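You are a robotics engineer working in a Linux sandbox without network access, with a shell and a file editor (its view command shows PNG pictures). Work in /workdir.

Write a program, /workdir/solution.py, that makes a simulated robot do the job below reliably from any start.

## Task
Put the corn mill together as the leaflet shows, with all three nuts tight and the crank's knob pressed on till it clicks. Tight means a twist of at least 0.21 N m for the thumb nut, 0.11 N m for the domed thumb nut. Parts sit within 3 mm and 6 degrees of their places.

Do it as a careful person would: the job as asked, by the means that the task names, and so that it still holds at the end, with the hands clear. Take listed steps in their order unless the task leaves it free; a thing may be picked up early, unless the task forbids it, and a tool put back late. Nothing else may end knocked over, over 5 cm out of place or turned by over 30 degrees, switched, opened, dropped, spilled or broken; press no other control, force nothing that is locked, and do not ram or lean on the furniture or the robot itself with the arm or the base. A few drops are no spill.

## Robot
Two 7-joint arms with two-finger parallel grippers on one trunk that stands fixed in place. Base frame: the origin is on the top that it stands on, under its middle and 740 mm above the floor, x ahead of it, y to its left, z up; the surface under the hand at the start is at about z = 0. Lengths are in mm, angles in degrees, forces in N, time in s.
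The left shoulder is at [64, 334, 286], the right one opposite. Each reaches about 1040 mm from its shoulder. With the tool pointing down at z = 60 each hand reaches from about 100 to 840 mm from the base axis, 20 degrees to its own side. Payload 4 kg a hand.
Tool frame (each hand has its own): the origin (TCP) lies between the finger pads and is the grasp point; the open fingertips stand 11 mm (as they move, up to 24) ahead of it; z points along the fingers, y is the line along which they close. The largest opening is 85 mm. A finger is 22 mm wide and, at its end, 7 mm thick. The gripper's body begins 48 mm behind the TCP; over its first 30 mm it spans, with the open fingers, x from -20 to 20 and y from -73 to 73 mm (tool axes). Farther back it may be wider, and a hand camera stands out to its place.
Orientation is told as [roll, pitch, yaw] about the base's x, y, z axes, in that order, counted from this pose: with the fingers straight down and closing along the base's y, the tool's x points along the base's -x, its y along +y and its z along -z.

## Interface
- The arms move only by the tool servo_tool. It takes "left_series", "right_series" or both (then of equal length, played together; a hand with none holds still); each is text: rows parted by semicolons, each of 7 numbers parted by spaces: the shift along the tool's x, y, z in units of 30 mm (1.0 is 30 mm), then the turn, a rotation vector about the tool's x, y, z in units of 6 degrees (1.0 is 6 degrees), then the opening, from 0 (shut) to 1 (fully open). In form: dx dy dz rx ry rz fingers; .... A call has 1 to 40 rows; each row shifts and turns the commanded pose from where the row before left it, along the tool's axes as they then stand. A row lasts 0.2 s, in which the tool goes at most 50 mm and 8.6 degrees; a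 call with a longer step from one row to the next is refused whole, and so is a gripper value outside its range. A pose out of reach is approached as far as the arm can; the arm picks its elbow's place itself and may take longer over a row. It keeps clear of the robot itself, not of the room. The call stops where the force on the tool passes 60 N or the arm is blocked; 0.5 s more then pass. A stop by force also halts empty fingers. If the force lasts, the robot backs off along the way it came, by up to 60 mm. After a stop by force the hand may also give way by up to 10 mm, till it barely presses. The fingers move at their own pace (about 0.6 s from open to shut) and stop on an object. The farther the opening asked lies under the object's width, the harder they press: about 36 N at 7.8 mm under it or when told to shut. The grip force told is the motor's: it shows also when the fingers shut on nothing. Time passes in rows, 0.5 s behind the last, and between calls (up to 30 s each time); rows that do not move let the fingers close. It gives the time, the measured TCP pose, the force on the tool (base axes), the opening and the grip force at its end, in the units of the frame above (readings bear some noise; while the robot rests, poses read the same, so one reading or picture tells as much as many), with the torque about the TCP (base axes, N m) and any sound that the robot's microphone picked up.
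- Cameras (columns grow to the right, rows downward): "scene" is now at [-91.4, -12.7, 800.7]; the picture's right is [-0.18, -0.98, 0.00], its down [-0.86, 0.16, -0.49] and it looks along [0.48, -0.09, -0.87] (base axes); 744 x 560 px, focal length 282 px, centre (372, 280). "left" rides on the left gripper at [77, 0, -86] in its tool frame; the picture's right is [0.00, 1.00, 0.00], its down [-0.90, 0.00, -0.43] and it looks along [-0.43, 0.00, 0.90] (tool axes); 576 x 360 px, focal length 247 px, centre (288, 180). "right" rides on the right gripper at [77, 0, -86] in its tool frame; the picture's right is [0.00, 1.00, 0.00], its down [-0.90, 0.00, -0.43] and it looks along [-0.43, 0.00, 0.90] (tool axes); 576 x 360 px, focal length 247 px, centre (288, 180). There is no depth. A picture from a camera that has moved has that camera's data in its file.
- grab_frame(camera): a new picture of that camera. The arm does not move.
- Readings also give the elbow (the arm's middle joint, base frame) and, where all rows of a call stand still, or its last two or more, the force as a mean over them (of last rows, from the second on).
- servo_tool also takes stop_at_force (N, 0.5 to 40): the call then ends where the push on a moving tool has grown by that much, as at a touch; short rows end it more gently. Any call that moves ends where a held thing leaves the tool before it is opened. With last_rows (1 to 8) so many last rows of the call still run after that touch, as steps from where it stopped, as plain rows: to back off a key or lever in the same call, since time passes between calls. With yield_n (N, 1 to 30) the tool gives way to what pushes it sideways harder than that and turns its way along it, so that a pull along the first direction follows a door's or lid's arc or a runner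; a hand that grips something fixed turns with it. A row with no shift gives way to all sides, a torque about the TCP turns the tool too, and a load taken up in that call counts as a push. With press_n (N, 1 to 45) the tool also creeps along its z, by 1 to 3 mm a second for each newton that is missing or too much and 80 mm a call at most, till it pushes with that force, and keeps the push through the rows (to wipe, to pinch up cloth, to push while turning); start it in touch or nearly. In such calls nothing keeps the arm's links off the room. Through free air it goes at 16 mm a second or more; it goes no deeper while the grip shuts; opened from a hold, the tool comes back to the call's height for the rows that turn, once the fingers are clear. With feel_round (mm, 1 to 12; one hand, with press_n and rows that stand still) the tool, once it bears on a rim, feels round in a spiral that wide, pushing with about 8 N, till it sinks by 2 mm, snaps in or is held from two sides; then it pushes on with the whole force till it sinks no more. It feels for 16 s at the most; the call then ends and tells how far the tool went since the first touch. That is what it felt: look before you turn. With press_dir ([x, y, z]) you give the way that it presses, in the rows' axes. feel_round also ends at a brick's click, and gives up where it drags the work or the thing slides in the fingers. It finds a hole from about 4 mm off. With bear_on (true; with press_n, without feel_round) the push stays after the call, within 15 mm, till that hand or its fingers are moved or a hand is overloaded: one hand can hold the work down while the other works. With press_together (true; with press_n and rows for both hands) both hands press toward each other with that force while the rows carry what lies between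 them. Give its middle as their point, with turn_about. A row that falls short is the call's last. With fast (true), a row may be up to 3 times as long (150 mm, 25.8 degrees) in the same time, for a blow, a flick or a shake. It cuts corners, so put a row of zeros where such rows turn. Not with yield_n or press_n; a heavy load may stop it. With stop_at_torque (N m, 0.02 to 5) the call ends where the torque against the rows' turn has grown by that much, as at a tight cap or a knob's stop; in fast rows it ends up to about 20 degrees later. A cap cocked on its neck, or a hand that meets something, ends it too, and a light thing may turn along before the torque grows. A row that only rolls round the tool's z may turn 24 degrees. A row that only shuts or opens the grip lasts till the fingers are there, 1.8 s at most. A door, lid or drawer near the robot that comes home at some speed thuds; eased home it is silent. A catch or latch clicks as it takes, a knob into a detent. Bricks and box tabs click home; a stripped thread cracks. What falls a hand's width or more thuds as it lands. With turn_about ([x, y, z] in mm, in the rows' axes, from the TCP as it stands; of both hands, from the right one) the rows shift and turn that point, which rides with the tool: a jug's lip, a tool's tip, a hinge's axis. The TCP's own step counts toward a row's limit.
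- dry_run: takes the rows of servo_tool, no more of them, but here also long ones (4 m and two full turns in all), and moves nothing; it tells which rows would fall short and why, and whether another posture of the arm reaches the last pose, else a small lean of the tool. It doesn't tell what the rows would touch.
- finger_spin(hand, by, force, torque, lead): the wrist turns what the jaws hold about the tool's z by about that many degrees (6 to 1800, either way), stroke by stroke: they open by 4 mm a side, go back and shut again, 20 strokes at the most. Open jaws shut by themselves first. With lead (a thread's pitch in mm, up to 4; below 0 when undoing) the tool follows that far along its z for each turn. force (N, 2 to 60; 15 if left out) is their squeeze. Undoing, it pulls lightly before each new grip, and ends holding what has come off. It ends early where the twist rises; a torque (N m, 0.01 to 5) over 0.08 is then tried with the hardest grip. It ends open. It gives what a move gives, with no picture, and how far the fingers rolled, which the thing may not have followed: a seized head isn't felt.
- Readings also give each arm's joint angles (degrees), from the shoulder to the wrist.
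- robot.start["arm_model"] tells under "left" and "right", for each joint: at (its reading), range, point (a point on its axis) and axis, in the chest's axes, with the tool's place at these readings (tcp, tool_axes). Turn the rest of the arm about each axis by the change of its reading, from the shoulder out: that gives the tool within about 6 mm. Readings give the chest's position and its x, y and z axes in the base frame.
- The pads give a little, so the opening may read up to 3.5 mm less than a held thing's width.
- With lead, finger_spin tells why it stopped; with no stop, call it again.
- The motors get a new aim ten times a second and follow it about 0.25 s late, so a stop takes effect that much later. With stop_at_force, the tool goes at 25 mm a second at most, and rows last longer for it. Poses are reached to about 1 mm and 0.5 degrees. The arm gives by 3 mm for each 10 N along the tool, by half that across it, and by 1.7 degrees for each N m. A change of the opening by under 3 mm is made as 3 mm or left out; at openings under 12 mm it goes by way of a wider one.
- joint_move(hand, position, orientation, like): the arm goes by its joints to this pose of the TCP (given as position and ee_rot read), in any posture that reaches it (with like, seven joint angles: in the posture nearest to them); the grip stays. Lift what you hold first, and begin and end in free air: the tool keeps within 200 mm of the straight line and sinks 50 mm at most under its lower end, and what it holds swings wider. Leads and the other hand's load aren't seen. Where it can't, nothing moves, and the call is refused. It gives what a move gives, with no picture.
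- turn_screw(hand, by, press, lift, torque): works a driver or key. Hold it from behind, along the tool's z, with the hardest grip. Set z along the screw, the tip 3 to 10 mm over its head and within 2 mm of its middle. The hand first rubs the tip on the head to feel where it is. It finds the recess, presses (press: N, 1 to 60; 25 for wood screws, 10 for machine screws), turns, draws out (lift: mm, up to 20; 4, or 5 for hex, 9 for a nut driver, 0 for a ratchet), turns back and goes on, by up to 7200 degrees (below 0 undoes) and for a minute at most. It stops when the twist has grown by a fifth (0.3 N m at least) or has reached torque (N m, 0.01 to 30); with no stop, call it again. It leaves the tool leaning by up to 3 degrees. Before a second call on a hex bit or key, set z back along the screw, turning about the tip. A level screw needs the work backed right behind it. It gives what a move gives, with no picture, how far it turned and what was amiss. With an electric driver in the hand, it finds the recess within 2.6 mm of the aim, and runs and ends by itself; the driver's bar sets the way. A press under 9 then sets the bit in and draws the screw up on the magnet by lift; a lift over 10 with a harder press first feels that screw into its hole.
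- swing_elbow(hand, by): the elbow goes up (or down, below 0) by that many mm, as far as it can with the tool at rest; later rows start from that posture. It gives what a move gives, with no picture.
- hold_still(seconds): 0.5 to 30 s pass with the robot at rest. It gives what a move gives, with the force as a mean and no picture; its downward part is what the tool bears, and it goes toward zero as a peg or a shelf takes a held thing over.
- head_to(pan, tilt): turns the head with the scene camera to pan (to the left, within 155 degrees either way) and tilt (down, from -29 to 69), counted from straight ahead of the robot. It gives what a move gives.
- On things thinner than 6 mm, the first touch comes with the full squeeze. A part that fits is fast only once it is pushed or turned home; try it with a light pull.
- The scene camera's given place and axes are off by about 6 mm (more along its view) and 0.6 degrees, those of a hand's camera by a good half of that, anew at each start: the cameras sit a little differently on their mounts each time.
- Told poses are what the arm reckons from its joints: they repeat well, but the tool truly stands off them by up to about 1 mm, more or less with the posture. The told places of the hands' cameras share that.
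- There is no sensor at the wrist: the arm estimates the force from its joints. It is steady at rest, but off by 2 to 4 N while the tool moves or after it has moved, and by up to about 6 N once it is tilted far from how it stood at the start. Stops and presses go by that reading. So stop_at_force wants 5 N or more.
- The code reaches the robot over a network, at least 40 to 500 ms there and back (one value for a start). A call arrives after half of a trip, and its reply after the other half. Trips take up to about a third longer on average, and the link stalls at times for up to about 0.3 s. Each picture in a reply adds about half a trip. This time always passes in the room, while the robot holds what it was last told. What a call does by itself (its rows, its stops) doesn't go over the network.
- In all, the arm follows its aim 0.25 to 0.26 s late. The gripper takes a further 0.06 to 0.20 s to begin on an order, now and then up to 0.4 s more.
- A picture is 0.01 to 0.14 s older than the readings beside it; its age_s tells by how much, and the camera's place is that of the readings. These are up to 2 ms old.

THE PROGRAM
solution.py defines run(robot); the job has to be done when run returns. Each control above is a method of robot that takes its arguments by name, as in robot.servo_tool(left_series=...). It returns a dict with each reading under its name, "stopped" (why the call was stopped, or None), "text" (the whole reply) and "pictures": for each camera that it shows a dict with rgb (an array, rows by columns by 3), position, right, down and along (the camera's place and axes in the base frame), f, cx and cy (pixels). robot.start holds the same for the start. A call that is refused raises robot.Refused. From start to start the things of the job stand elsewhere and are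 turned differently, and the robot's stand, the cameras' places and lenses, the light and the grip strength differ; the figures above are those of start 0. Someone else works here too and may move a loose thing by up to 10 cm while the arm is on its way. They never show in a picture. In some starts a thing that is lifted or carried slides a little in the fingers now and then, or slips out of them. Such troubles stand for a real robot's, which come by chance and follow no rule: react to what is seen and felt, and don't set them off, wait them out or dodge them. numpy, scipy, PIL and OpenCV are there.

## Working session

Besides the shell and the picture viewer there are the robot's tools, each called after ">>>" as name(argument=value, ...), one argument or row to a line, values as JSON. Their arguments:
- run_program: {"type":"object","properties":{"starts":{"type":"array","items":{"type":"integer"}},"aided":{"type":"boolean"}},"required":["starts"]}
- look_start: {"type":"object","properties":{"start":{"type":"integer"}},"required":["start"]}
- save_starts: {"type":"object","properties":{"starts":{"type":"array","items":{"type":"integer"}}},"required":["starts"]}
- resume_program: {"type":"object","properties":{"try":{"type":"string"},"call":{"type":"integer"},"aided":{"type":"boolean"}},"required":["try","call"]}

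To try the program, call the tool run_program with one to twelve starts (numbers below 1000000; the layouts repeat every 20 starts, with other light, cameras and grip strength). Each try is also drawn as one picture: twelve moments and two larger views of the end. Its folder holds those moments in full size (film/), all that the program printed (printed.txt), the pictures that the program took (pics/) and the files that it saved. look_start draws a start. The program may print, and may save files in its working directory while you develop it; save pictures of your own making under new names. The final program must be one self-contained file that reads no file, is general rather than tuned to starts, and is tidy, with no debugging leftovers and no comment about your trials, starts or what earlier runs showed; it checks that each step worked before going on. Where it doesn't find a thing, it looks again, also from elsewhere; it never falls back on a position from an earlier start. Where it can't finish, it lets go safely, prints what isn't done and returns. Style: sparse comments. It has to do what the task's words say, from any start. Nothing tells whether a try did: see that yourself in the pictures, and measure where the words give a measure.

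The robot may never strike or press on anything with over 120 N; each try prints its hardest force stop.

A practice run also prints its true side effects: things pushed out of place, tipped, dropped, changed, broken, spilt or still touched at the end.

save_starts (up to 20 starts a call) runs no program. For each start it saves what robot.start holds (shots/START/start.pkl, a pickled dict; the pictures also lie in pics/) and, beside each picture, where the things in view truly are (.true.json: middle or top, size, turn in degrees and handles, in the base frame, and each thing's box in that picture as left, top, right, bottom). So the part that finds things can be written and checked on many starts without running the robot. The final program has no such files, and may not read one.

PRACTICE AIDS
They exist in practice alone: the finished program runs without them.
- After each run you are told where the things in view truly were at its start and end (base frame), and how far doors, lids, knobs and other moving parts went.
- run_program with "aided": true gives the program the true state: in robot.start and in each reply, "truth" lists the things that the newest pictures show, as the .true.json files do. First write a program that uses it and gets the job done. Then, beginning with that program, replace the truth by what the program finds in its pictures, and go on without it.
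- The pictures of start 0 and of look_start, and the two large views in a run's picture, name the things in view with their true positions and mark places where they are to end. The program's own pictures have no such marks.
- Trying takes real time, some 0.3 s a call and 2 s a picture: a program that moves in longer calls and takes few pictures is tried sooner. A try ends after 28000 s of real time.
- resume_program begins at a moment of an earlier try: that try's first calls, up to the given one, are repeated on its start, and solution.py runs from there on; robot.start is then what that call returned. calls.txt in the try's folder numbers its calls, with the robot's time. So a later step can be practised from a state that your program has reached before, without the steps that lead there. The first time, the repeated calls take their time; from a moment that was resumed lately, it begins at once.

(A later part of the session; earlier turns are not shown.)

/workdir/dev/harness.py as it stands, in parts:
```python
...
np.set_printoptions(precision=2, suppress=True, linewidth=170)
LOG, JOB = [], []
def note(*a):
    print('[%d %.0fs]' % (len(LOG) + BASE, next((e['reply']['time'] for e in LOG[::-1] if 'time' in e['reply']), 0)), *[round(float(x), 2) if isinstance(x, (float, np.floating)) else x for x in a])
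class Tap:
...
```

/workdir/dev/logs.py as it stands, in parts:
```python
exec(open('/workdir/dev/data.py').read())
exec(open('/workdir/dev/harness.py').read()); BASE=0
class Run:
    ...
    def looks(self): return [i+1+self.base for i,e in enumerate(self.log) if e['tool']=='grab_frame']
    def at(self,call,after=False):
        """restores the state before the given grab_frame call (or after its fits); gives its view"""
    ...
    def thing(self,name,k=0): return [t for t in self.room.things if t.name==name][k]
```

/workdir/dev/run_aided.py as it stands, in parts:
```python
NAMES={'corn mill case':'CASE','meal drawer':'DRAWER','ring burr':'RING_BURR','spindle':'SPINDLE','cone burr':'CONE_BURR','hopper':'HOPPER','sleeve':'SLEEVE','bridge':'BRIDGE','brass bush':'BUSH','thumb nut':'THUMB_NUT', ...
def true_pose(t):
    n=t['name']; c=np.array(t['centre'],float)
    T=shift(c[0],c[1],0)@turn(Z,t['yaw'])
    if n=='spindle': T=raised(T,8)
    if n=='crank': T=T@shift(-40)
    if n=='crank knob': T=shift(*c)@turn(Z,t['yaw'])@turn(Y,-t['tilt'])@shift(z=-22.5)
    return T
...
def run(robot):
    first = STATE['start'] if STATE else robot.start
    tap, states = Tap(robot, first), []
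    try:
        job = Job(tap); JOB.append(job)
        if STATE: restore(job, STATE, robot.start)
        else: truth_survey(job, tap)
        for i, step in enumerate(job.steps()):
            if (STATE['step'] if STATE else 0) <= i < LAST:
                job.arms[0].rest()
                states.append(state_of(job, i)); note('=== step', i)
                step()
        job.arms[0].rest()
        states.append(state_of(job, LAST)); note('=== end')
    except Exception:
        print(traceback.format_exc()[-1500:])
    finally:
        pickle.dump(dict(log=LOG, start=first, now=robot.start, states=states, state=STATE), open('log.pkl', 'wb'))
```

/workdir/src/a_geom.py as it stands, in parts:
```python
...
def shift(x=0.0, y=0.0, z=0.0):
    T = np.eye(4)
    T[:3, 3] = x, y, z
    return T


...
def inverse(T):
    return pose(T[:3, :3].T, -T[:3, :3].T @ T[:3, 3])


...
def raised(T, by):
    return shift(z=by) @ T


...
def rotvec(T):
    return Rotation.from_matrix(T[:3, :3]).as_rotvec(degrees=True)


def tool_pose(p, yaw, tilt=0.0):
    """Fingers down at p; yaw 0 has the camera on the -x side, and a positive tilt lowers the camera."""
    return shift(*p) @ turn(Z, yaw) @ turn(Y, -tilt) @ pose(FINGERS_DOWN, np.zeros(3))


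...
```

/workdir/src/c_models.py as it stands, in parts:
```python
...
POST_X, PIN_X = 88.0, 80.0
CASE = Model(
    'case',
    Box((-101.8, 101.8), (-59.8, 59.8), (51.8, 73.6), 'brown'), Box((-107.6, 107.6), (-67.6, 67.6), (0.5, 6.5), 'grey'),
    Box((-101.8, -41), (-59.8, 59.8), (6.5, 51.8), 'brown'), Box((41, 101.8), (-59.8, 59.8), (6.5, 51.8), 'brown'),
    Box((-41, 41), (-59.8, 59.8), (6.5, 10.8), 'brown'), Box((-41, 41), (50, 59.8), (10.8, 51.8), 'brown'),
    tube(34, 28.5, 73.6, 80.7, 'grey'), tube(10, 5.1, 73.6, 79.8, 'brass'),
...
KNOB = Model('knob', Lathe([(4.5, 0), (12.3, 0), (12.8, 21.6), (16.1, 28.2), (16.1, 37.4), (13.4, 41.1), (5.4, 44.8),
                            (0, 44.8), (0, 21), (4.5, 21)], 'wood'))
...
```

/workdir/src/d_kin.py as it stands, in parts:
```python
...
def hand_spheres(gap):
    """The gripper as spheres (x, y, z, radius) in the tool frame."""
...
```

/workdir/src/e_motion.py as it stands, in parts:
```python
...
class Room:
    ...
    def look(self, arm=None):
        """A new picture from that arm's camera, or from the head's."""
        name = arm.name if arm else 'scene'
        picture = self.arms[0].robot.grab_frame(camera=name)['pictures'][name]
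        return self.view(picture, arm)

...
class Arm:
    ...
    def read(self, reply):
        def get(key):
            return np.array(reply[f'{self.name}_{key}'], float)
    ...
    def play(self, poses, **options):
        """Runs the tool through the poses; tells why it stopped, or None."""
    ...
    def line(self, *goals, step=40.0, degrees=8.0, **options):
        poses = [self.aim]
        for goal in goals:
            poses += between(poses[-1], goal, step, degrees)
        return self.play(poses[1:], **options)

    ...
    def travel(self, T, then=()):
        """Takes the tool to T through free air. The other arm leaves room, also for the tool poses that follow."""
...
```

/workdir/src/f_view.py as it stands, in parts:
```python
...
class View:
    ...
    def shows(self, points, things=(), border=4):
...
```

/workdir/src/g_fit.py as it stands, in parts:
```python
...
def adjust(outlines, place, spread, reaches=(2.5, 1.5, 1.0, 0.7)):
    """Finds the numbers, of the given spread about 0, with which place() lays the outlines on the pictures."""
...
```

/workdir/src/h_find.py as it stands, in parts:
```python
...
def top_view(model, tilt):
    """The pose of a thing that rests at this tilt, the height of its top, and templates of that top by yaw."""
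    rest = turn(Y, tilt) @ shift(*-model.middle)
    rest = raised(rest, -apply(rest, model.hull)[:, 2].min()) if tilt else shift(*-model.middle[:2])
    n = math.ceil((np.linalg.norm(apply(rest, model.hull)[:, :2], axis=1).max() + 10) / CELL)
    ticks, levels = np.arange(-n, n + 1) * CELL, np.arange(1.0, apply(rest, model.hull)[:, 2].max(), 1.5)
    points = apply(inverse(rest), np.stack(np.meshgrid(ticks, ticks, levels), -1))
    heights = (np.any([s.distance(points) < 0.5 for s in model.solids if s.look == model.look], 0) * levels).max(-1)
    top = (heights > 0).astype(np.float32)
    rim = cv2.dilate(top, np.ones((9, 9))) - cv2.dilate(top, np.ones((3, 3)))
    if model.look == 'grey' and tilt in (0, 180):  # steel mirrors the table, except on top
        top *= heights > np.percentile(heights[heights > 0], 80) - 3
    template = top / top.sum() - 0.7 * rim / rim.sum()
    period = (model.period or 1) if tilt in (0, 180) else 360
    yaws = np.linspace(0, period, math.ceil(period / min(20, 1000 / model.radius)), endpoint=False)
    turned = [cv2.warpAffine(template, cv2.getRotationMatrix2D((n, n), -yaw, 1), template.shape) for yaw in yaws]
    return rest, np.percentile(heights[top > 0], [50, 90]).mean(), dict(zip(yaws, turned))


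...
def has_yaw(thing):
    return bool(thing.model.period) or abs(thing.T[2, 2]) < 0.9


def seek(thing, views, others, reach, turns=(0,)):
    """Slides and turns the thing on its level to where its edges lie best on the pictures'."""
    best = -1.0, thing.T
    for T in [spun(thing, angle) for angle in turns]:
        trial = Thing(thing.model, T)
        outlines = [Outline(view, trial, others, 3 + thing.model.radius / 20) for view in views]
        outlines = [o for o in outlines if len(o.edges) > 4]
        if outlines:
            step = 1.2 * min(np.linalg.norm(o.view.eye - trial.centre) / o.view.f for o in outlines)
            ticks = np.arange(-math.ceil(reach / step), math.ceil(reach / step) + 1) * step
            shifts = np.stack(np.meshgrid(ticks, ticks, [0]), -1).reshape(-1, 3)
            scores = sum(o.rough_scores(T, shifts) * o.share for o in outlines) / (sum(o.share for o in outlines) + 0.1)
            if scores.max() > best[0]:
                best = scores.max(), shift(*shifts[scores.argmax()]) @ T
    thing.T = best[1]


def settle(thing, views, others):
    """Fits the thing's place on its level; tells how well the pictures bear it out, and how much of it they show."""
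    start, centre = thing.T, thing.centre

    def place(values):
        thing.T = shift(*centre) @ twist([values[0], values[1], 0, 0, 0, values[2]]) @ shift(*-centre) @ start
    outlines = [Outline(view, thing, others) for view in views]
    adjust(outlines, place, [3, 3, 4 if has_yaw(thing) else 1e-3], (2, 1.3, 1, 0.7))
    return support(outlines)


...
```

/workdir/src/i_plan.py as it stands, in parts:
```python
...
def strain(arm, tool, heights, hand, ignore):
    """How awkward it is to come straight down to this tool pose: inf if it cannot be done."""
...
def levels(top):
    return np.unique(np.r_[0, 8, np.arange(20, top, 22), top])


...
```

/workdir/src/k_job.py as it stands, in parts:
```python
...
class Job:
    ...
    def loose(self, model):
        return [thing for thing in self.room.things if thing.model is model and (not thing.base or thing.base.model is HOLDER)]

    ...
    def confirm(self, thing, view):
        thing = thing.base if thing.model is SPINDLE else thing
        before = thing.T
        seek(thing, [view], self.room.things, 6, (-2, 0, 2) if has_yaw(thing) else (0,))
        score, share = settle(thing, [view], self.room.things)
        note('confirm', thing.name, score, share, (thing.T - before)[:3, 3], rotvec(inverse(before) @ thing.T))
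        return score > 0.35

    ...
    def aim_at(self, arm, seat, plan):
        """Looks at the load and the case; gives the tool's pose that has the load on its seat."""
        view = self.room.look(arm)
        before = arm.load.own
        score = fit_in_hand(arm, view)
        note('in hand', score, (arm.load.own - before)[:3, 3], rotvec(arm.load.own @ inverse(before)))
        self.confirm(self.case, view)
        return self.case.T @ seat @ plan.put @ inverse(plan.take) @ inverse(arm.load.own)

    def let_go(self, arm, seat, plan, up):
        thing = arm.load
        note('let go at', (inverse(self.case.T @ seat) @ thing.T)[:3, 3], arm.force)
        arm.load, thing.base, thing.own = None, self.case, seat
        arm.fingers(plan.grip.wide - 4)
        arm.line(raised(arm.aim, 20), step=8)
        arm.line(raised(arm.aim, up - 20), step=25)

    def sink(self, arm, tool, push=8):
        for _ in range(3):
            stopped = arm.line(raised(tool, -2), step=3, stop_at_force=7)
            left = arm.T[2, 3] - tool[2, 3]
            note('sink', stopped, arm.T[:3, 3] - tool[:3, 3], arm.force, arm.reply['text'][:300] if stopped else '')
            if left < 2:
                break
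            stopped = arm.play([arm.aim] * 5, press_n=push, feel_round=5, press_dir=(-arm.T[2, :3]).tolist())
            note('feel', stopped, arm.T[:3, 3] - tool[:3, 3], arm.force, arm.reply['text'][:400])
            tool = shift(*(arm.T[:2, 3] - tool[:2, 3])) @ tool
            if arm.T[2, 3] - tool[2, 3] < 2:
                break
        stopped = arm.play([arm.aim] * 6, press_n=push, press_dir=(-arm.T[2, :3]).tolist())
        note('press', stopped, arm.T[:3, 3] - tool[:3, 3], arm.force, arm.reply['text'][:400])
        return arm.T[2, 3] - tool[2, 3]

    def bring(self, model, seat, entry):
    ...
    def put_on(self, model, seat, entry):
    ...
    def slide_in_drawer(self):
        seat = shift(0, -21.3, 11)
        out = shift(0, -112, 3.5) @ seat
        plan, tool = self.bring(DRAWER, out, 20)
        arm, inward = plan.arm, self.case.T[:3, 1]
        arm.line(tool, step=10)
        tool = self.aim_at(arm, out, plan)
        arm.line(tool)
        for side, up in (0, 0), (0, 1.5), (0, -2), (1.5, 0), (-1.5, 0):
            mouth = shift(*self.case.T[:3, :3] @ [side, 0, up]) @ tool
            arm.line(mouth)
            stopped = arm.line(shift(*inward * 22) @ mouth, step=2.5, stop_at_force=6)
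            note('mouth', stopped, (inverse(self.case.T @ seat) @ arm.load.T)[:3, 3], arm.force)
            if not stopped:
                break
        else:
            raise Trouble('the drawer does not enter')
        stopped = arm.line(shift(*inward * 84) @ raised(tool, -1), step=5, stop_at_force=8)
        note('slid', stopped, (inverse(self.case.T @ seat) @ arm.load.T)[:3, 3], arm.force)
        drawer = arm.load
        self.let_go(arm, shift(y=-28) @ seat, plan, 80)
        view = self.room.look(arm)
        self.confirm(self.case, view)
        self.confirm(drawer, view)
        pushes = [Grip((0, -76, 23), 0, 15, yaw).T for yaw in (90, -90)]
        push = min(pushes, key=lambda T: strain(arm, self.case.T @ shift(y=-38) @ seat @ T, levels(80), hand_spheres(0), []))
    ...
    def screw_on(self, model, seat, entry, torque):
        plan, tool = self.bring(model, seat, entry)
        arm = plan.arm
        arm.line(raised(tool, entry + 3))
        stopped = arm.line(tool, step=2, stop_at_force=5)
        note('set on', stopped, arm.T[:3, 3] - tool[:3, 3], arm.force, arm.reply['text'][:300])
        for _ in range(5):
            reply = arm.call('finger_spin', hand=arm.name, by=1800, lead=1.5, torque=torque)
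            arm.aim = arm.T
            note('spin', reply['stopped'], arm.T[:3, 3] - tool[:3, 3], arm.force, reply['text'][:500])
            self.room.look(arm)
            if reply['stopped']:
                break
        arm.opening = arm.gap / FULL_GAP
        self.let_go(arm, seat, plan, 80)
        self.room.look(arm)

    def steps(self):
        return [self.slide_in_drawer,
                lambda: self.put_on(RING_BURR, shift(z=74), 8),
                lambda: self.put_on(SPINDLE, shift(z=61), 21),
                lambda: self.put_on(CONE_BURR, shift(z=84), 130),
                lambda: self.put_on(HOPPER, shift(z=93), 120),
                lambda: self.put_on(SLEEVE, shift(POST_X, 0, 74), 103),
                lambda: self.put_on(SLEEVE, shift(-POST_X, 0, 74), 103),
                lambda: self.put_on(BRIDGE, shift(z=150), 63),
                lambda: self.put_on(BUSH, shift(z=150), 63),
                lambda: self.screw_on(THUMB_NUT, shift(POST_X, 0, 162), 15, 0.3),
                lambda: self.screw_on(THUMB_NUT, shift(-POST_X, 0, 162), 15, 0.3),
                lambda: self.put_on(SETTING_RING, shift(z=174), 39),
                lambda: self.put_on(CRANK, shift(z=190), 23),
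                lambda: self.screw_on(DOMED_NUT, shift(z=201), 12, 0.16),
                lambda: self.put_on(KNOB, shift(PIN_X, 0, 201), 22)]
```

View /workdir/m.png

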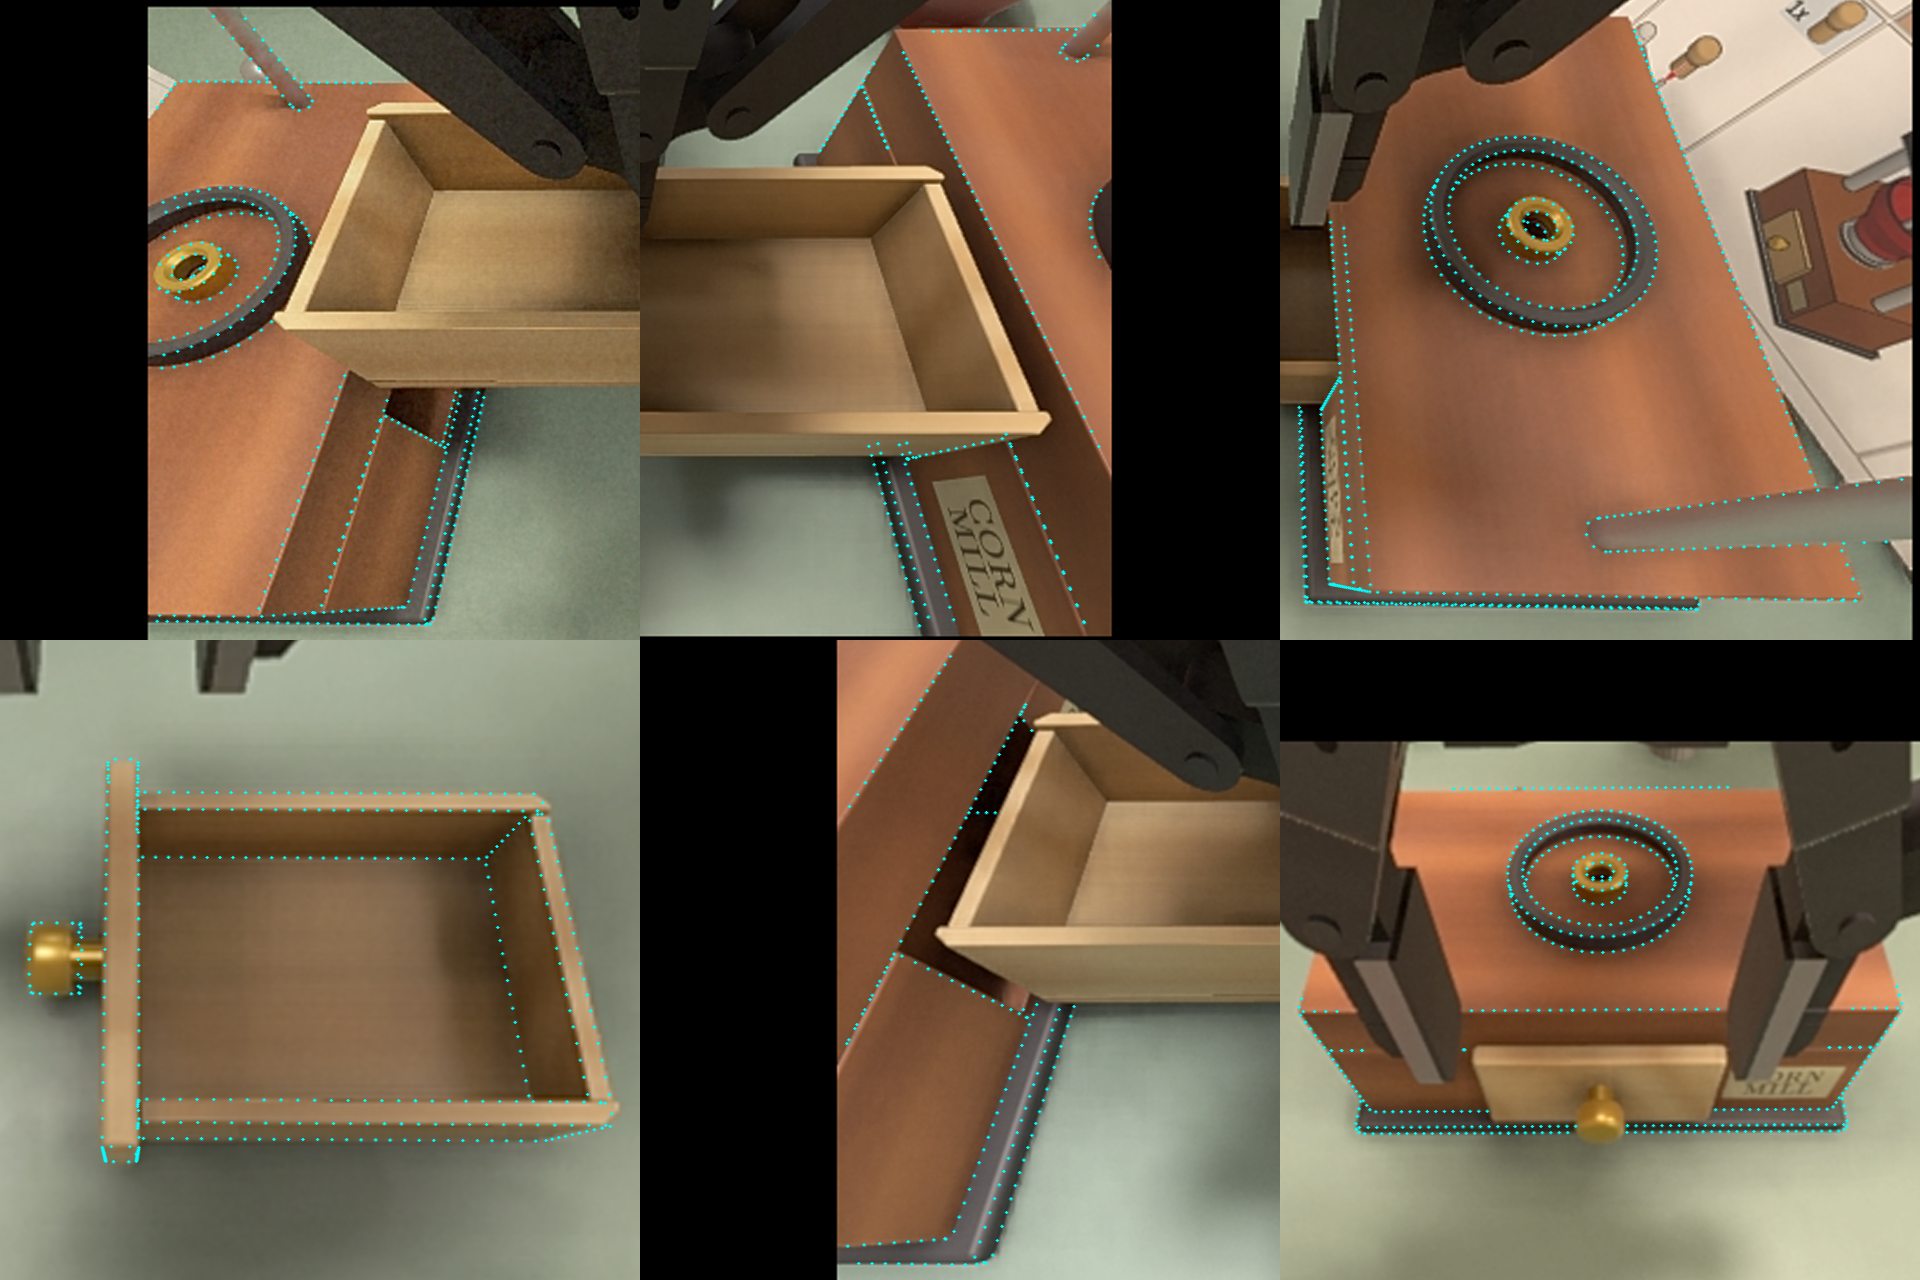

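```bash
cd /workdir && python - <<'E'
p='src/h_find.py'; s=open(p).read()
s=s.replace("    best = -1.0, thing.T\n","    best, others = (-1.0, thing.T), [other for other in others if other is not thing]\n")
s=s.replace("def settle(thing, views, others):","def settle(thing, views, others, spread=3.0):")
s=s.replace("adjust(outlines, place, [3, 3, 4 if has_yaw(thing) else 1e-3], (2, 1.3, 1, 0.7))","turning = min(4, 30 * spread / thing.model.radius) if has_yaw(thing) else 1e-3\n    adjust(outlines, place, [spread, spread, turning], (2, 1.3, 1, 0.7))")
s+='''

def refit(thing, view, others, spread=3.0):
    """Fits the thing near where it was last seen; tells the score and how much of it the view shows."""
    start = thing.T
    kept = settle(thing, [view], others, spread), thing.T
    thing.T = start
    seek(thing, [view], others, 7, np.arange(-2, 3) * min(4, 120 / thing.model.radius) if has_yaw(thing) else (0,))
    support_ = settle(thing, [view], others)
    if support_[0] < kept[0][0] + 0.08:
        support_, thing.T = kept
    return support_
'''
open(p,'w').write(s)
p='src/c_models.py'; s=open(p).read()
s=s.replace("(6.5, 10.8)","(6.5, 11.8)").replace("(10.8, 51.8)","(11.8, 51.8)")
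open(p,'w').write(s)
p='src/k_job.py'; s=open(p).read()
s=s.replace('''        seek(thing, [view], self.room.things, 6, (-2, 0, 2) if has_yaw(thing) else (0,))
        score, share = settle(thing, [view], self.room.things)
''','''        score, share = refit(thing, view, self.room.things, 0.5 if thing.model is CASE else 3.0)
''')
s=s.replace("shift(0, -21.3, 11)","shift(0, -21.3, 12)").replace("shift(0, -112, 3.5)","shift(0, -114, 2.5)").replace("inward * 84","inward * 86")
s=s.replace('''        self.confirm(self.case, view)
        self.confirm(drawer, view)
        pushes''','''        self.confirm(self.case, view)
        pushes''')
s=s.replace("lambda: self.put_on(KNOB, shift(PIN_X, 0, 201), 22)]","self.press_knob]")
s=s.replace("    def steps(self):",'''    def press_knob(self):
        seat = shift(PIN_X, 0, 201)
        plan, tool = self.bring(KNOB, seat, 23)
        arm = plan.arm
        arm.line(raised(tool, 25))
        self.sink(arm, tool)
        for push in (15, 25, 35):
            stopped = arm.play([arm.aim] * 8, press_n=push, press_dir=(-arm.T[2, :3]).tolist())
            note('press knob', push, stopped, arm.T[:3, 3] - tool[:3, 3], arm.force)
        self.let_go(arm, seat, plan, 80)
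        self.room.look(arm)

    def steps(self):''')
import re
s=s.replace(", arm.reply['text'][:300] if stopped else '')",")").replace(", arm.reply['text'][:400])",")").replace(", arm.reply['text'][:300])",")").replace(", reply['text'][:500])",")")
s=s.replace('''            stopped = arm.line(raised(tool, -2), step=3, stop_at_force=7)''','''            stopped = arm.line(raised(tool, -2), step=4, stop_at_force=7)''')
open(p,'w').write(s)
p='dev/harness.py'; s=open(p).read()
s=s.replace("for x in a])","for x in a], file=NOTES, flush=True)").replace("LOG, JOB = [], []","LOG, JOB = [], []\nNOTES = open('notes.txt', 'w') if __name__ != '__main__' else None")
s=s.replace("round(float(x), 2) if isinstance(x, (float, np.floating)) else x","round(float(x), 2) if isinstance(x, (float, np.floating)) else x[:70] if isinstance(x, str) and x.startswith('stopped') else x")
s=s.replace("            return r\n","""            extra = [l for l in r.get('text', '').split('\\n') if not l.startswith(('time', 'left_', 'right_', 'chest', 'head', 'left j', 'right j')) and 'by as much as was asked' not in l]
            if extra and name != 'grab_frame': note('   >>', name, ' | '.join(extra)[:500])
            return r
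""")
open(p,'w').write(s)
p='dev/run_aided.py'; s=open(p).read()
s=s.replace("                step()\n","""                if i == 14:
                    knob = job.loose(KNOB)[0]
                    views = [(strain(a, tool_pose(knob.centre + 150 * Z, yaw, tilt), levels(20), hand_spheres(85), []) + abs(tilt), a, tool_pose(knob.centre + 150 * Z, yaw, tilt)) for a in job.arms for yaw in range(0, 360, 30) for tilt in (0, -20, 20)]
                    _, a, T = min(views, key=lambda v: v[0]); a.travel(T); v = job.room.look(a)
                    seek(knob, [v], job.room.things, 6, range(0, 360, 8)); note('knob', settle(knob, [v], job.room.things))
                step()
""")
s=s.replace("        print(traceback.format_exc()[-1500:])","        note(traceback.format_exc()[-1500:]); print(traceback.format_exc()[-150:])")
open(p,'w').write(s)
E
cat > /tmp/a.py <<'E'
exec(open('dev/logs.py').read())
for run in ('010_start9','010_start17','010_start13','010_start2','010_start10','010_start5'):
    R=Run(run); T=None
    for call in R.looks()[5:]:
        v=R.at(call); th=R.thing('case')
        t=[t for t in R.truth if NAMES.get(t['name'])=='CASE']
        if not t: continue
        T0=true_pose(t[0]); th.T=T if T is not None else T0@shift(1,-1)
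        dr=R.thing('drawer'); td=[t for t in R.truth if NAMES.get(t['name'])=='DRAWER'][0]; dr.T=raised(true_pose(td),td['centre'][2]-22)
        t0=time.time(); s=refit(th,v,R.room.things,.5); print(run,call,np.array(s),(inverse(T0)@th.T)[:2,3],rotvec(inverse(T0)@th.T)[2:],'%.1fs'%(time.time()-t0))
        if s[1]>.1: T=th.T
E
export OMP_NUM_THREADS=1 OPENBLAS_NUM_THREADS=1; python /tmp/a.py; python dev/build.py aided 15
```

```text
010_start9 12 [0.68 0.54] [-0.19  0.37] [-0.18] 0.3s
010_start9 20 [0.68 0.43] [0.2  0.72] [-0.52] 0.2s
010_start9 22 [0.65 0.27] [-0.45  0.97] [-0.65] 0.2s
010_start9 24 [0.58 0.18] [0.37 0.09] [-0.71] 0.2s
010_start9 32 [0.65 0.62] [0.08 0.79] [-0.69] 0.2s
010_start9 41 [0.82 0.46] [-0.08 -0.01] [-0.51] 0.2s
010_start17 12 [0.8  0.11] [ 1.46 -0.17] [-0.67] 0.3s
010_start17 21 [0.68 0.31] [0.31 1.37] [-0.49] 0.2s
010_start17 23 [0.63 0.21] [0.34 1.31] [-0.53] 0.2s
010_start17 25 [0.59 0.18] [0.34 1.33] [-0.5] 0.2s
010_start13 12 [0.68 0.19] [1.18 0.6 ] [0.05] 0.2s
010_start13 20 [0.66 0.42] [1.06 0.88] [0.19] 0.2s
010_start13 22 [0.6  0.25] [0.76 1.03] [0.27] 0.2s
010_start13 24 [0.63 0.18] [0.57 0.5 ] [0.29] 0.2s
010_start13 32 [0.61 0.61] [0.63 0.04] [0.09] 0.3s
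010_start13 41 [0.79 0.38] [ 0.79 -0.2 ] [0.06] 0.2s
010_start2 14 [0. 0.] [ 1. -1.] [0.] 0.1s
010_start2 22 [0.69 0.4 ] [0.25 0.64] [-0.33] 0.2s
010_start2 24 [0.63 0.23] [0.93 0.82] [-0.32] 0.2s
010_start2 26 [0.63 0.17] [0.34 0.63] [-0.41] 0.2s
010_start10 13 [0.63 0.49] [-0.4  -1.05] [-0.02] 0.2s
010_start10 20 [0.56 0.43] [-1.46 -0.13] [-0.1] 0.2s
010_start10 22 [0.56 0.26] [-0.95  0.34] [-0.22] 0.2s
010_start10 24 [0.61 0.18] [-0.41 -0.2 ] [-0.94] 0.2s
010_start10 32 [0.56 0.61] [-1.26 -0.71] [-0.44] 0.3s
010_start10 41 [0.6  0.55] [-0.77 -0.49] [-0.2] 0.2s
010_start5 12 [0.77 0.15] [-0.64  1.51] [-0.33] 0.2s
010_start5 19 [0.68 0.45] [-0.1   0.55] [-0.35] 0.2s
010_start5 21 [0.62 0.27] [-0.38  0.47] [-0.37] 0.3s
010_start5 23 [0.6 0.2] [-0.45  0.13] [-0.5] 0.2s
010_start5 31 [0.71 0.65] [-0.24 -0.28] [-0.19] 0.3s
010_start5 40 [0.59 0.56] [-0.33  0.44] [-0.12] 0.2s
```

>>> run_program(
  starts=[13,9,2,10],
  aided=true,
)

```text
start 13: the program ran to its end; ended at 1303 s after 374 calls; force stops 0; side effects: none; picture: runs/011_start13/film.png
truly, at the start (base frame, mm): corn mill case middle [419.0, -108.0, 88.0], turned -107.0 degrees; meal drawer middle [210.0, 2.0, 22.0], turned 4.0 degrees; ring burr middle [397.0, 368.0, 13.0], turned -90.0 degrees; spindle middle [238.0, 271.0, 84.0], turned -89.0 degrees; cone burr middle [371.0, 120.0, 16.0], turned 46.0 degrees; hopper middle [596.0, 187.0, 29.0], turned 127.0 degrees; bridge middle [454.0, -447.0, 6.0], turned -91.0 degrees; brass bush middle [582.0, -424.0, 12.0], turned 134.0 degrees; setting ring middle [229.0, -500.0, 8.0], turned -37.0 degrees; crank middle [323.0, -360.0, 16.0], turned -70.0 degrees; sleeve middle [386.0, 182.0, 38.0], turned -113.0 degrees; sleeve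 middle [344.0, 223.0, 38.0], turned -53.0 degrees; thumb nut middle [271.0, -269.0, 8.0], turned -2.0 degrees; thumb nut middle [522.0, -595.0, 8.0], turned 22.0 degrees; domed thumb nut middle [401.0, -369.0, 10.0], turned -121.0 degrees; crank knob middle [231.0, -372.0, 15.0], turned -18.0 degrees
truly, at the end (base frame, mm): corn mill case middle [419.0, -108.0, 88.0], turned -107.0 degrees; meal drawer middle [399.0, -103.0, 34.0], turned -107.0 degrees; ring burr middle [420.0, -108.0, 87.0], turned 134.0 degrees; spindle middle [419.0, -108.0, 137.0], turned -79.0 degrees; hopper middle [420.0, -108.0, 121.0], turned 91.0 degrees; bridge middle [420.0, -108.0, 156.0], turned 73.0 degrees; brass bush middle [420.0, -108.0, 162.0], turned -118.0 degrees; setting ring middle [419.0, -108.0, 182.0], turned 93.0 degrees; crank middle [427.0, -149.0, 203.0], turned -79.0 degrees; sleeve middle [393.0, -192.0, 112.0], turned -18.0 degrees; sleeve middle [445.0, -24.0, 112.0], turned -32.0 degrees; thumb nut middle [394.0, -192.0, 170.0], turned 3.0 degrees; thumb nut middle [445.0, -24.0, 170.0], turned 31.0 degrees; domed thumb nut middle [420.0, -109.0, 216.0], turned 25.0 degrees; crank knob middle [312.0, -417.0, 15.0], turned -125.0 degrees; leaflet middle [629.0, -135.0, 133.0], turned -90.0 degrees
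refused 0 it found no way there; nothing moved

start 9: the program ran to its end; ended at 138 s after 69 calls; force stops 0; side effects: none; picture: runs/011_start9/film.png
truly, at the start (base frame, mm): corn mill case middle [419.0, 74.0, 88.0], turned -103.0 degrees; meal drawer middle [206.0, 137.0, 22.0], turned -83.0 degrees; ring burr middle [626.0, 344.0, 13.0], turned 146.0 degrees; spindle middle [221.0, 396.0, 84.0], turned -124.0 degrees; cone burr middle [339.0, 424.0, 16.0], turned 18.0 degrees; hopper middle [360.0, 279.0, 29.0], turned -77.0 degrees; bridge middle [549.0, -285.0, 6.0], turned -18.0 degrees; brass bush middle [217.0, -84.0, 12.0], turned -147.0 degrees; setting ring middle [407.0, -376.0, 8.0], turned 83.0 degrees; crank middle [384.0, -145.0, 16.0], turned 93.0 degrees; sleeve middle [458.0, 362.0, 38.0], turned -115.0 degrees; sleeve middle [501.0, 315.0, 38.0], turned -122.0 degrees; thumb nut middle [291.0, -16.0, 8.0], turned -22.0 degrees; thumb nut middle [468.0, -94.0, 8.0], turned 38.0 degrees; domed thumb nut middle [485.0, -149.0, 10.0], turned 129.0 degrees; leaflet middle [631.0, 59.0, 133.0], turned -91.0 degrees
truly, at the end (base frame, mm): corn mill case middle [419.0, 74.0, 88.0], turned -103.0 degrees; meal drawer middle [398.0, 78.0, 34.0], turned -103.0 degrees; ring burr middle [419.0, 73.0, 87.0], turned 47.0 degrees; spindle middle [221.0, 396.0, 84.0], turned -124.0 degrees; cone burr middle [339.0, 424.0, 16.0], turned 18.0 degrees; hopper middle [360.0, 279.0, 29.0], turned -77.0 degrees; bridge middle [549.0, -285.0, 6.0], turned -18.0 degrees; brass bush middle [217.0, -84.0, 12.0], turned -147.0 degrees; setting ring middle [407.0, -376.0, 8.0], turned 83.0 degrees; crank middle [384.0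, -145.0, 16.0], turned 93.0 degrees; sleeve middle [458.0, 362.0, 38.0], turned -115.0 degrees; sleeve middle [501.0, 315.0, 38.0], turned -122.0 degrees; thumb nut middle [291.0, -16.0, 8.0], turned -22.0 degrees; thumb nut middle [468.0, -94.0, 8.0], turned 38.0 degrees; domed thumb nut middle [485.0, -149.0, 10.0], turned 129.0 degrees; crank knob middle [190.0, -407.0, 15.0], turned -104.0 degrees
refused 0 it found no way there; nothing moved
refused 1 it found no way there; nothing moved
refused 2 it found no way there; nothing moved
    raise Trouble(f'the {self.name} arm finds no way: {refusal}')
<run_path>.Trouble: the left arm finds no way: it found no way there; nothing moved

start 2: the program ran to its end; ended at 69 s after 37 calls; force stops 0; side effects: mill drawer is still touched; picture: runs/011_start2/film.png
truly, at the start (base frame, mm): corn mill case middle [390.0, 111.0, 88.0], turned -88.0 degrees; meal drawer middle [139.0, 195.0, 22.0], turned 173.0 degrees; ring burr middle [170.0, 399.0, 13.0], turned -47.0 degrees; spindle middle [258.0, 468.0, 84.0], turned -75.0 degrees; cone burr middle [584.0, 448.0, 16.0], turned 105.0 degrees; hopper middle [351.0, 338.0, 29.0], turned -67.0 degrees; bridge middle [421.0, -235.0, 6.0], turned -70.0 degrees; brass bush middle [119.0, 78.0, 12.0], turned 124.0 degrees; setting ring middle [376.0, -60.0, 8.0], turned -16.0 degrees; crank middle [295.0, -181.0, 16.0], turned 49.0 degrees; sleeve middle [465.0, 427.0, 38.0], turned -76.0 degrees; sleeve middle [407.0, 519.0, 38.0], turned -90.0 degrees; thumb nut middle [183.0, -326.0, 8.0], turned -9.0 degrees; thumb nut middle [244.0, 66.0, 8.0], turned -9.0 degrees; domed thumb nut middle [151.0, -384.0, 10.0], turned -11.0 degrees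; crank knob middle [80.0, -247.0, 15.0], turned -95.0 degrees
truly, at the end (base frame, mm): corn mill case middle [390.0, 111.0, 88.0], turned -88.0 degrees; meal drawer middle [264.0, 108.0, 36.0], turned -89.0 degrees; ring burr middle [170.0, 399.0, 13.0], turned -47.0 degrees; spindle middle [258.0, 468.0, 84.0], turned -75.0 degrees; cone burr middle [584.0, 448.0, 16.0], turned 105.0 degrees; hopper middle [351.0, 338.0, 29.0], turned -67.0 degrees; bridge middle [421.0, -235.0, 6.0], turned -70.0 degrees; brass bush middle [119.0, 78.0, 12.0], turned 124.0 degrees; setting ring middle [376.0, -60.0, 8.0], turned -16.0 degrees; crank middle [295.0, -181.0, 16.0], turned 49.0 degrees; sleeve middle [465.0, 427.0, 38.0], turned -76.0 degrees; sleeve middle [407.0, 519.0, 38.0], turned -90.0 degrees; thumb nut middle [183.0, -326.0, 8.0], turned -9.0 degrees; thumb nut middle [244.0, 67.0, 8.0], turned -9.0 degrees; domed thumb nut middle [151.0, -384.0, 10.0], turned -11.0 degrees; crank knob middle [80.0, -247.0, 15.0], turned -95.0 degrees
~~^^
  File "solution.py", line 1187, in slide_in_drawer
    raise Trouble('the drawer does not enter')
<run_path>.Trouble: the drawer does not enter

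start 10: the program ran to its end; ended at 1000 s after 275 calls; force stops 0; side effects: none; picture: runs/011_start10/film.png
truly, at the start (base frame, mm): corn mill case middle [269.0, -94.0, 88.0], turned 171.0 degrees; meal drawer middle [188.0, 93.0, 22.0], turned -125.0 degrees; ring burr middle [276.0, 417.0, 13.0], turned 105.0 degrees; spindle middle [282.0, 327.0, 84.0], turned -71.0 degrees; cone burr middle [403.0, 249.0, 16.0], turned 59.0 degrees; hopper middle [424.0, 90.0, 29.0], turned -109.0 degrees; bridge middle [405.0, -352.0, 6.0], turned -171.0 degrees; brass bush middle [599.0, -359.0, 12.0], turned -154.0 degrees; setting ring middle [185.0, -310.0, 8.0], turned -131.0 degrees; crank middle [333.0, -227.0, 16.0], turned -179.0 degrees; sleeve middle [550.0, 226.0, 38.0], turned -107.0 degrees; sleeve middle [371.0, 301.0, 38.0], turned -86.0 degrees; thumb nut middle [399.0, -436.0, 8.0], turned 168.0 degrees; thumb nut middle [358.0, -539.0, 8.0], turned -18.0 degrees; domed thumb nut middle [542.0, -439.0, 10.0], turned -72.0 degrees; leaflet middle [631.0, -74.0, 133.0], turned -88.0 degrees
truly, at the end (base frame, mm): corn mill case middle [270.0, -94.0, 88.0], turned 171.0 degrees; meal drawer middle [273.0, -73.0, 34.0], turned 171.0 degrees; ring burr middle [270.0, -94.0, 87.0], turned -70.0 degrees; spindle middle [270.0, -94.0, 137.0], turned 171.0 degrees; hopper middle [270.0, -94.0, 121.0], turned 55.0 degrees; bridge middle [270.0, -94.0, 156.0], turned 171.0 degrees; brass bush middle [270.0, -94.0, 162.0], turned -99.0 degrees; setting ring middle [197.0, -276.0, 8.0], turned -162.0 degrees; crank middle [333.0, -227.0, 16.0], turned -179.0 degrees; sleeve middle [183.0, -80.0, 112.0], turned -85.0 degrees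; thumb nut middle [183.0, -80.0, 170.0], turned 96.0 degrees; thumb nut middle [356.0, -108.0, 170.0], turned -79.0 degrees; domed thumb nut middle [542.0, -439.0, 10.0], turned -72.0 degrees; crank knob middle [177.0, -449.0, 15.0], turned 146.0 degrees
topped}')
<run_path>.Trouble: the left arm was stopped: stopped (left hand): the held thing left the tool; the commanded pose is now the measured one
```

```bash
cd /workdir; sed -n '/=== step 5/,$p' runs/011_start13/notes.txt | grep -v -E 'confirm case|lifted' | cut -c1-420
```

```text
[129 238s] === step 5
[129 238s] take sleeve right 0 12.7
[133 252s] confirm sleeve 0.69 1.0 [-0.01 -0.2   0.  ] [ 0.  0. -0.]
[136 256s] gripped 19.2 28.6 [0.8 0.1 1.6] [ 0.1  -0.01 -0.36]
[141 269s] in hand 0.76 [ 0.4  -0.1  -0.15] [ 0.   -0.12  0.  ]
[143 270s] in hand 0.73 [-0.   -0.09 -0.12] [ 0.   -0.07  0.  ]
[145 278s] sink stopped in row 27 (right hand): the force on the tool changed by as mu [-0.25 -0.29  0.27] [ 0.8 -0.3  1.3]
[146 280s] press None [0.05 0.11 0.27] [-1.4 -1.   8.3]
[146 280s] let go at [0.08 0.2  0.27] [-1.4 -1.   8.3]
[151 285s] === step 6
[151 285s] take sleeve right 0 12.16
[155 297s] confirm sleeve 0.6 1.0 [-0.13 -0.23  0.  ] [ 0.  0. -0.]
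[158 301s] gripped 20.0 28.5 [1.8 0.1 1.6] [ 0.37 -0.29 -0.46]
[162 307s] in hand 0.69 [0.34 0.11 0.17] [-0.    0.27  0.  ]
[164 308s] in hand 0.66 [0.1  0.05 0.22] [-0.    0.37 -0.  ]
[166 316s] sink stopped in row 27 (right hand): the force on the tool changed by as mu [ 0.22 -0.25 -0.58] [ 0.3 -2.1  0.9]
[167 318s] press None [ 0.32 -0.15 -0.58] [-3.6 -5.2  6.9]
[167 318s] let go at [-0.07  0.29 -0.58] [-3.6 -5.2  6.9]
[172 323s] === step 7
[172 323s] take bridge right 0 10.72
[175 328s] confirm bridge 0.73 1.0 [0.02 0.34 0.  ] [ 0.    0.   -0.41]
[178 332s] gripped 32.0 28.3 [ 0.4 -0.9  0.3] [ 0.35  0.21 -0.03]
[182 342s] in hand 0.72 [ 0.1  -0.02 -0.15] [ 0.   -0.04 -0.  ]
[184 343s] in hand 0.69 [-0.11  0.01 -0.12] [-0.    0.12 -0.  ]
[186 348s] sink stopped in row 17 (right hand): the force on the tool changed by as mu [-0.24 -0.54  7.17] [-1. -1. -2.]
[187 350s]    >> servo_tool the right tool went since the first touch: [0.1, 0.2, -5.8] | stopped in row 5 (right hand): it sank and bears again, or is held from two sides; the commanded pose is now the measured one
[187 350s] feel stopped in row 5 (right hand): it sank and bears again, or is held fro [-0.04 -0.34  1.07] [ 0.7 -1.2 -1.2]
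[188 352s] press None [ 0.2  -0.1   0.87] [-0.9 -2.4  7.1]
[188 352s] let go at [0.61 0.28 0.88] [-0.9 -2.4  7.1]
[193 357s] === step 8
[193 357s] take bush right 0 15.67
[197 366s] confirm bush 0.68 1.0 [-0.43  0.2   0.  ] [ 0.  0. -0.]
[200 370s] gripped 26.8 28.9 [ 1.2 -1.2  0.4] [ 0.32  0.54 -0.33]
[205 380s] in hand 0.7 [ 0.15  0.03 -0.09] [-0.   -0.14 -0.  ]
[207 381s] in hand 0.66 [ 0.08 -0.   -0.18] [-0.   -0.22 -0.  ]
[209 386s] sink None [0.26 0.07 0.17] [-0.4 -1.   4.9]
[210 388s] press None [0.26 0.07 0.17] [-1.1 -1.4  7.4]
[210 388s] let go at [0.03 0.17 0.17] [-1.1 -1.4  7.4]
[215 393s] === step 9
[215 393s] take thumb nut left 0 14.75
[220 411s] confirm thumb nut 0.67 1.0 [-0.58 -0.3   0.  ] [ 0.  0. -0.]
[223 415s] gripped 28.8 28.5 [ 0.6 -1.4  1.1] [ 0.03  0.44 -0.32]
[227 419s] in hand 0.62 [-0.62 -0.   -0.1 ] [0.   0.88 0.  ]
[229 421s] in hand 0.62 [ 0.16  0.05 -0.13] [ 0.   0.6 -0. ]
[231 424s] set on stopped in row 8 (left hand): the force on the tool changed by as much [0.04 0.61 8.14] [-1.  -1.7  2.3]
[232 485s]    >> finger_spin fingers rolled: 840.0 | strokes: 6
[232 485s] spin None [0.44 0.61 5.24] [-0.1 -0.8  1.2]
[234 557s]    >> finger_spin fingers rolled: 910.0 | strokes: 6
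[234 557s] spin None [0.54 0.81 2.74] [ 0.2 -0.9  1.9]
[236 608s]    >> finger_spin fingers rolled: 425.0 | strokes: 5 | stopped: the twist at the wrist rose to the torque asked for
[236 608s] spin the twist at the wrist rose to the torque asked for [0.04 1.21 1.34] [-0.8 -0.4  1.5]
[237 608s] let go at [-0.4  -0.42  1.32] [-0.8 -0.4  1.5]
[242 613s] === step 10
[242 613s] take thumb nut right 0 13.75
[245 618s] confirm thumb nut 0.8 1.0 [ 0.35 -0.26  0.  ] [ 0.  0. -0.]
[248 622s] gripped 29.2 29.0 [-0.5  0.1  0.5] [-0.05 -0.36 -0.22]
[254 634s] in hand 0.58 [-0.89  0.   -0.23] [0.   0.34 0.  ]
[256 635s] in hand 0.6 [ 0.17  0.02 -0.1 ] [0.  0.1 0. ]
[258 638s] set on stopped in row 7 (right hand): the force on the tool changed by as muc [-0.58 -0.87  7.94] [ 0.6 -0.4  1.2]
[259 703s]    >> finger_spin fingers rolled: 960.0 | strokes: 6
[259 703s] spin None [-0.78 -1.17  3.64] [ 0.5 -0.6  0.5]
[261 763s]    >> finger_spin fingers rolled: 720.0 | strokes: 5
[261 763s] spin None [-0.48 -1.27  0.24] [ 0.3 -0.6  1.7]
[263 815s]    >> finger_spin fingers rolled: 502.0 | strokes: 5 | stopped: the twist at the wrist rose to the torque asked for
[263 815s] spin the twist at the wrist rose to the torque asked for [-0.38 -0.97 -1.76] [ 1.1 -1.   2. ]
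[264 815s] let go at [-0.95 -0.8  -1.74] [ 1.1 -1.   2. ]
[269 820s] === step 11
[269 820s] take setting ring right 15 18.74
[272 828s] confirm setting ring 0.7 1.0 [0.03 0.58 0.  ] [0. 0. 0.]
[275 832s] gripped 32.8 29.2 [ 1.1 -0.5  0.7] [ 0.32  0.28 -0.37]
[279 840s] in hand 0.63 [ 0.03 -0.06  0.07] [ 0.   -0.21 -0.  ]
[281 842s] in hand 0.7 [-0.04 -0.07  0.06] [-0.   -0.24  0.  ]
[283 845s] sink None [ 0.21 -0.24  0.14] [-0.1 -0.2  6.9]
[284 847s] press None [ 0.21 -0.24  0.14] [-0.6 -0.8  8.4]
[284 847s] let go at [0.29 0.39 0.18] [-0.6 -0.8  8.4]
[289 852s] === step 12
[289 852s] take crank left -15 11.25
[293 863s] confirm crank 0.74 1.0 [-0.55 -1.04  0.  ] [0.   0.   0.07]
[296 868s] gripped 14.0 28.8 [-0.6  0.   0.3] [ 0.3   0.22 -0.44]
[301 878s] in hand 0.54 [ 0.02  0.19 -0.13] [ 0.   -0.79  0.  ]
[303 879s] in hand 0.59 [ 0.02  0.09 -0.14] [ 0.   -0.72 -0.  ]
[305 882s] sink None [0.32 0.58 0.28] [-0.5  0.6  4.8]
[306 884s] press None [ 0.52  0.58 -0.22] [-0.8  1.1  7. ]
[306 884s] let go at [-0.92  0.34 -0.01] [-0.8  1.1  7. ]
[311 889s] === step 13
[311 889s] take domed nut right 0 16.84
[314 895s] confirm domed nut 0.8 1.0 [-0.18  0.23  0.  ] [ 0.  0. -0.]
[317 900s] gripped 24.8 29.3 [ 0.1 -1.2  0.7] [-0.61 -0.36 -0.5 ]
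[322 913s] in hand 0.77 [-1.09 -0.03 -0.26] [ 0.   -0.18  0.  ]
[324 915s] in hand 0.74 [ 0.3   0.02 -0.26] [ 0.  -0.1 -0. ]
[326 918s] set on stopped in row 6 (right hand): the force on the tool changed by as muc [ 0.12 -0.03  8.62] [ 1.2 -0.7  0.9]
[327 978s]    >> finger_spin fingers rolled: 820.0 | strokes: 6
[327 978s] spin None [0.02 0.67 7.42] [ 1.3 -0.1  0.8]
[329 1042s]    >> finger_spin fingers rolled: 770.0 | strokes: 5
[329 1042s] spin None [1.12 0.97 5.72] [ 2.  -0.2  0.7]
[331 1103s]    >> finger_spin fingers rolled: 720.0 | strokes: 5
[331 1103s] spin None [ 0.32 -0.73  4.22] [ 1.3 -0.6  0.6]
[333 1164s]    >> finger_spin fingers rolled: 730.0 | strokes: 5
[333 1164s] spin None [0.62 1.57 2.92] [1.1 1.  0.5]
[335 1225s]    >> finger_spin fingers rolled: 710.0 | strokes: 5
[335 1225s] spin None [0.22 1.57 1.22] [ 2.   0.3 -0.1]
[336 1225s] let go at [-1.35  0.34  1.23] [ 2.   0.3 -0.1]
[341 1229s] === step 14
[344 1241s] knob (0.8871724330792046, 1.0)
[344 1241s] take knob left 83 33.06
[347 1247s] confirm knob 0.68 1.0 [0.11 0.6  0.  ] [0.35 0.   0.04]
[350 1252s] gripped 31.6 28.4 [-1.2 -1.3  1.5] [ 0.06  0.3  -0.41]
[358 1268s] in hand 0.71 [-0.1   0.01 -0.4 ] [ 0.    1.16 -0.  ]
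[360 1269s] in hand 0.72 [-0.07  0.01  0.08] [-0.   0.2  0. ]
[362 1272s] sink stopped in row 7 (left hand): the force on the tool changed by as much [ 0.24 -0.77 10.5 ] [-3.2  4.2  3.7]
[363 1281s]    >> servo_tool the left tool went since the first touch: [-2.4, -2.8, -5.5] | stopped in row 5 (left hand): it sank and bears again, or is held from two sides; the commanded pose is now the measured one
[363 1281s] feel stopped in row 5 (left hand): it sank and bears again, or is held from [-1.96 -3.27  4.8 ] [-3.4  3.9  2.3]
[364 1282s] sink stopped in row 2 (left hand): the force on the tool changed by as much [0.4 0.1 4.4] [-2.6  3.8  2.3]
[365 1289s]    >> servo_tool the left tool went since the first touch: [0.8, 0.2, -40.0] | stopped in row 5 (left hand): it sank and bears again, or is held from two sides; the commanded pose is now the measured one
[365 1289s] feel stopped in row 5 (left hand): it sank and bears again, or is held from [  1.1   0.  -38.3] [-3.5  4.7  2.7]
[366 1291s] press None [  0.3  -0.1 -38.5] [-3.9  5.9  7.9]
[367 1293s] press knob 15 None [ -0.36  -3.77 -38.7 ] [-3.9  6.5 15.1]
[368 1296s] press knob 25 None [  0.34  -5.47 -41.5 ] [-3.   2.4 24. ]
[369 1298s] press knob 35 None [  0.24  -6.17 -48.2 ] [-5.   3.2 34.9]
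[369 1298s] let go at [  4.46   6.81 -45.34] [-5.   3.2 34.9]
[374 1303s] === end
```

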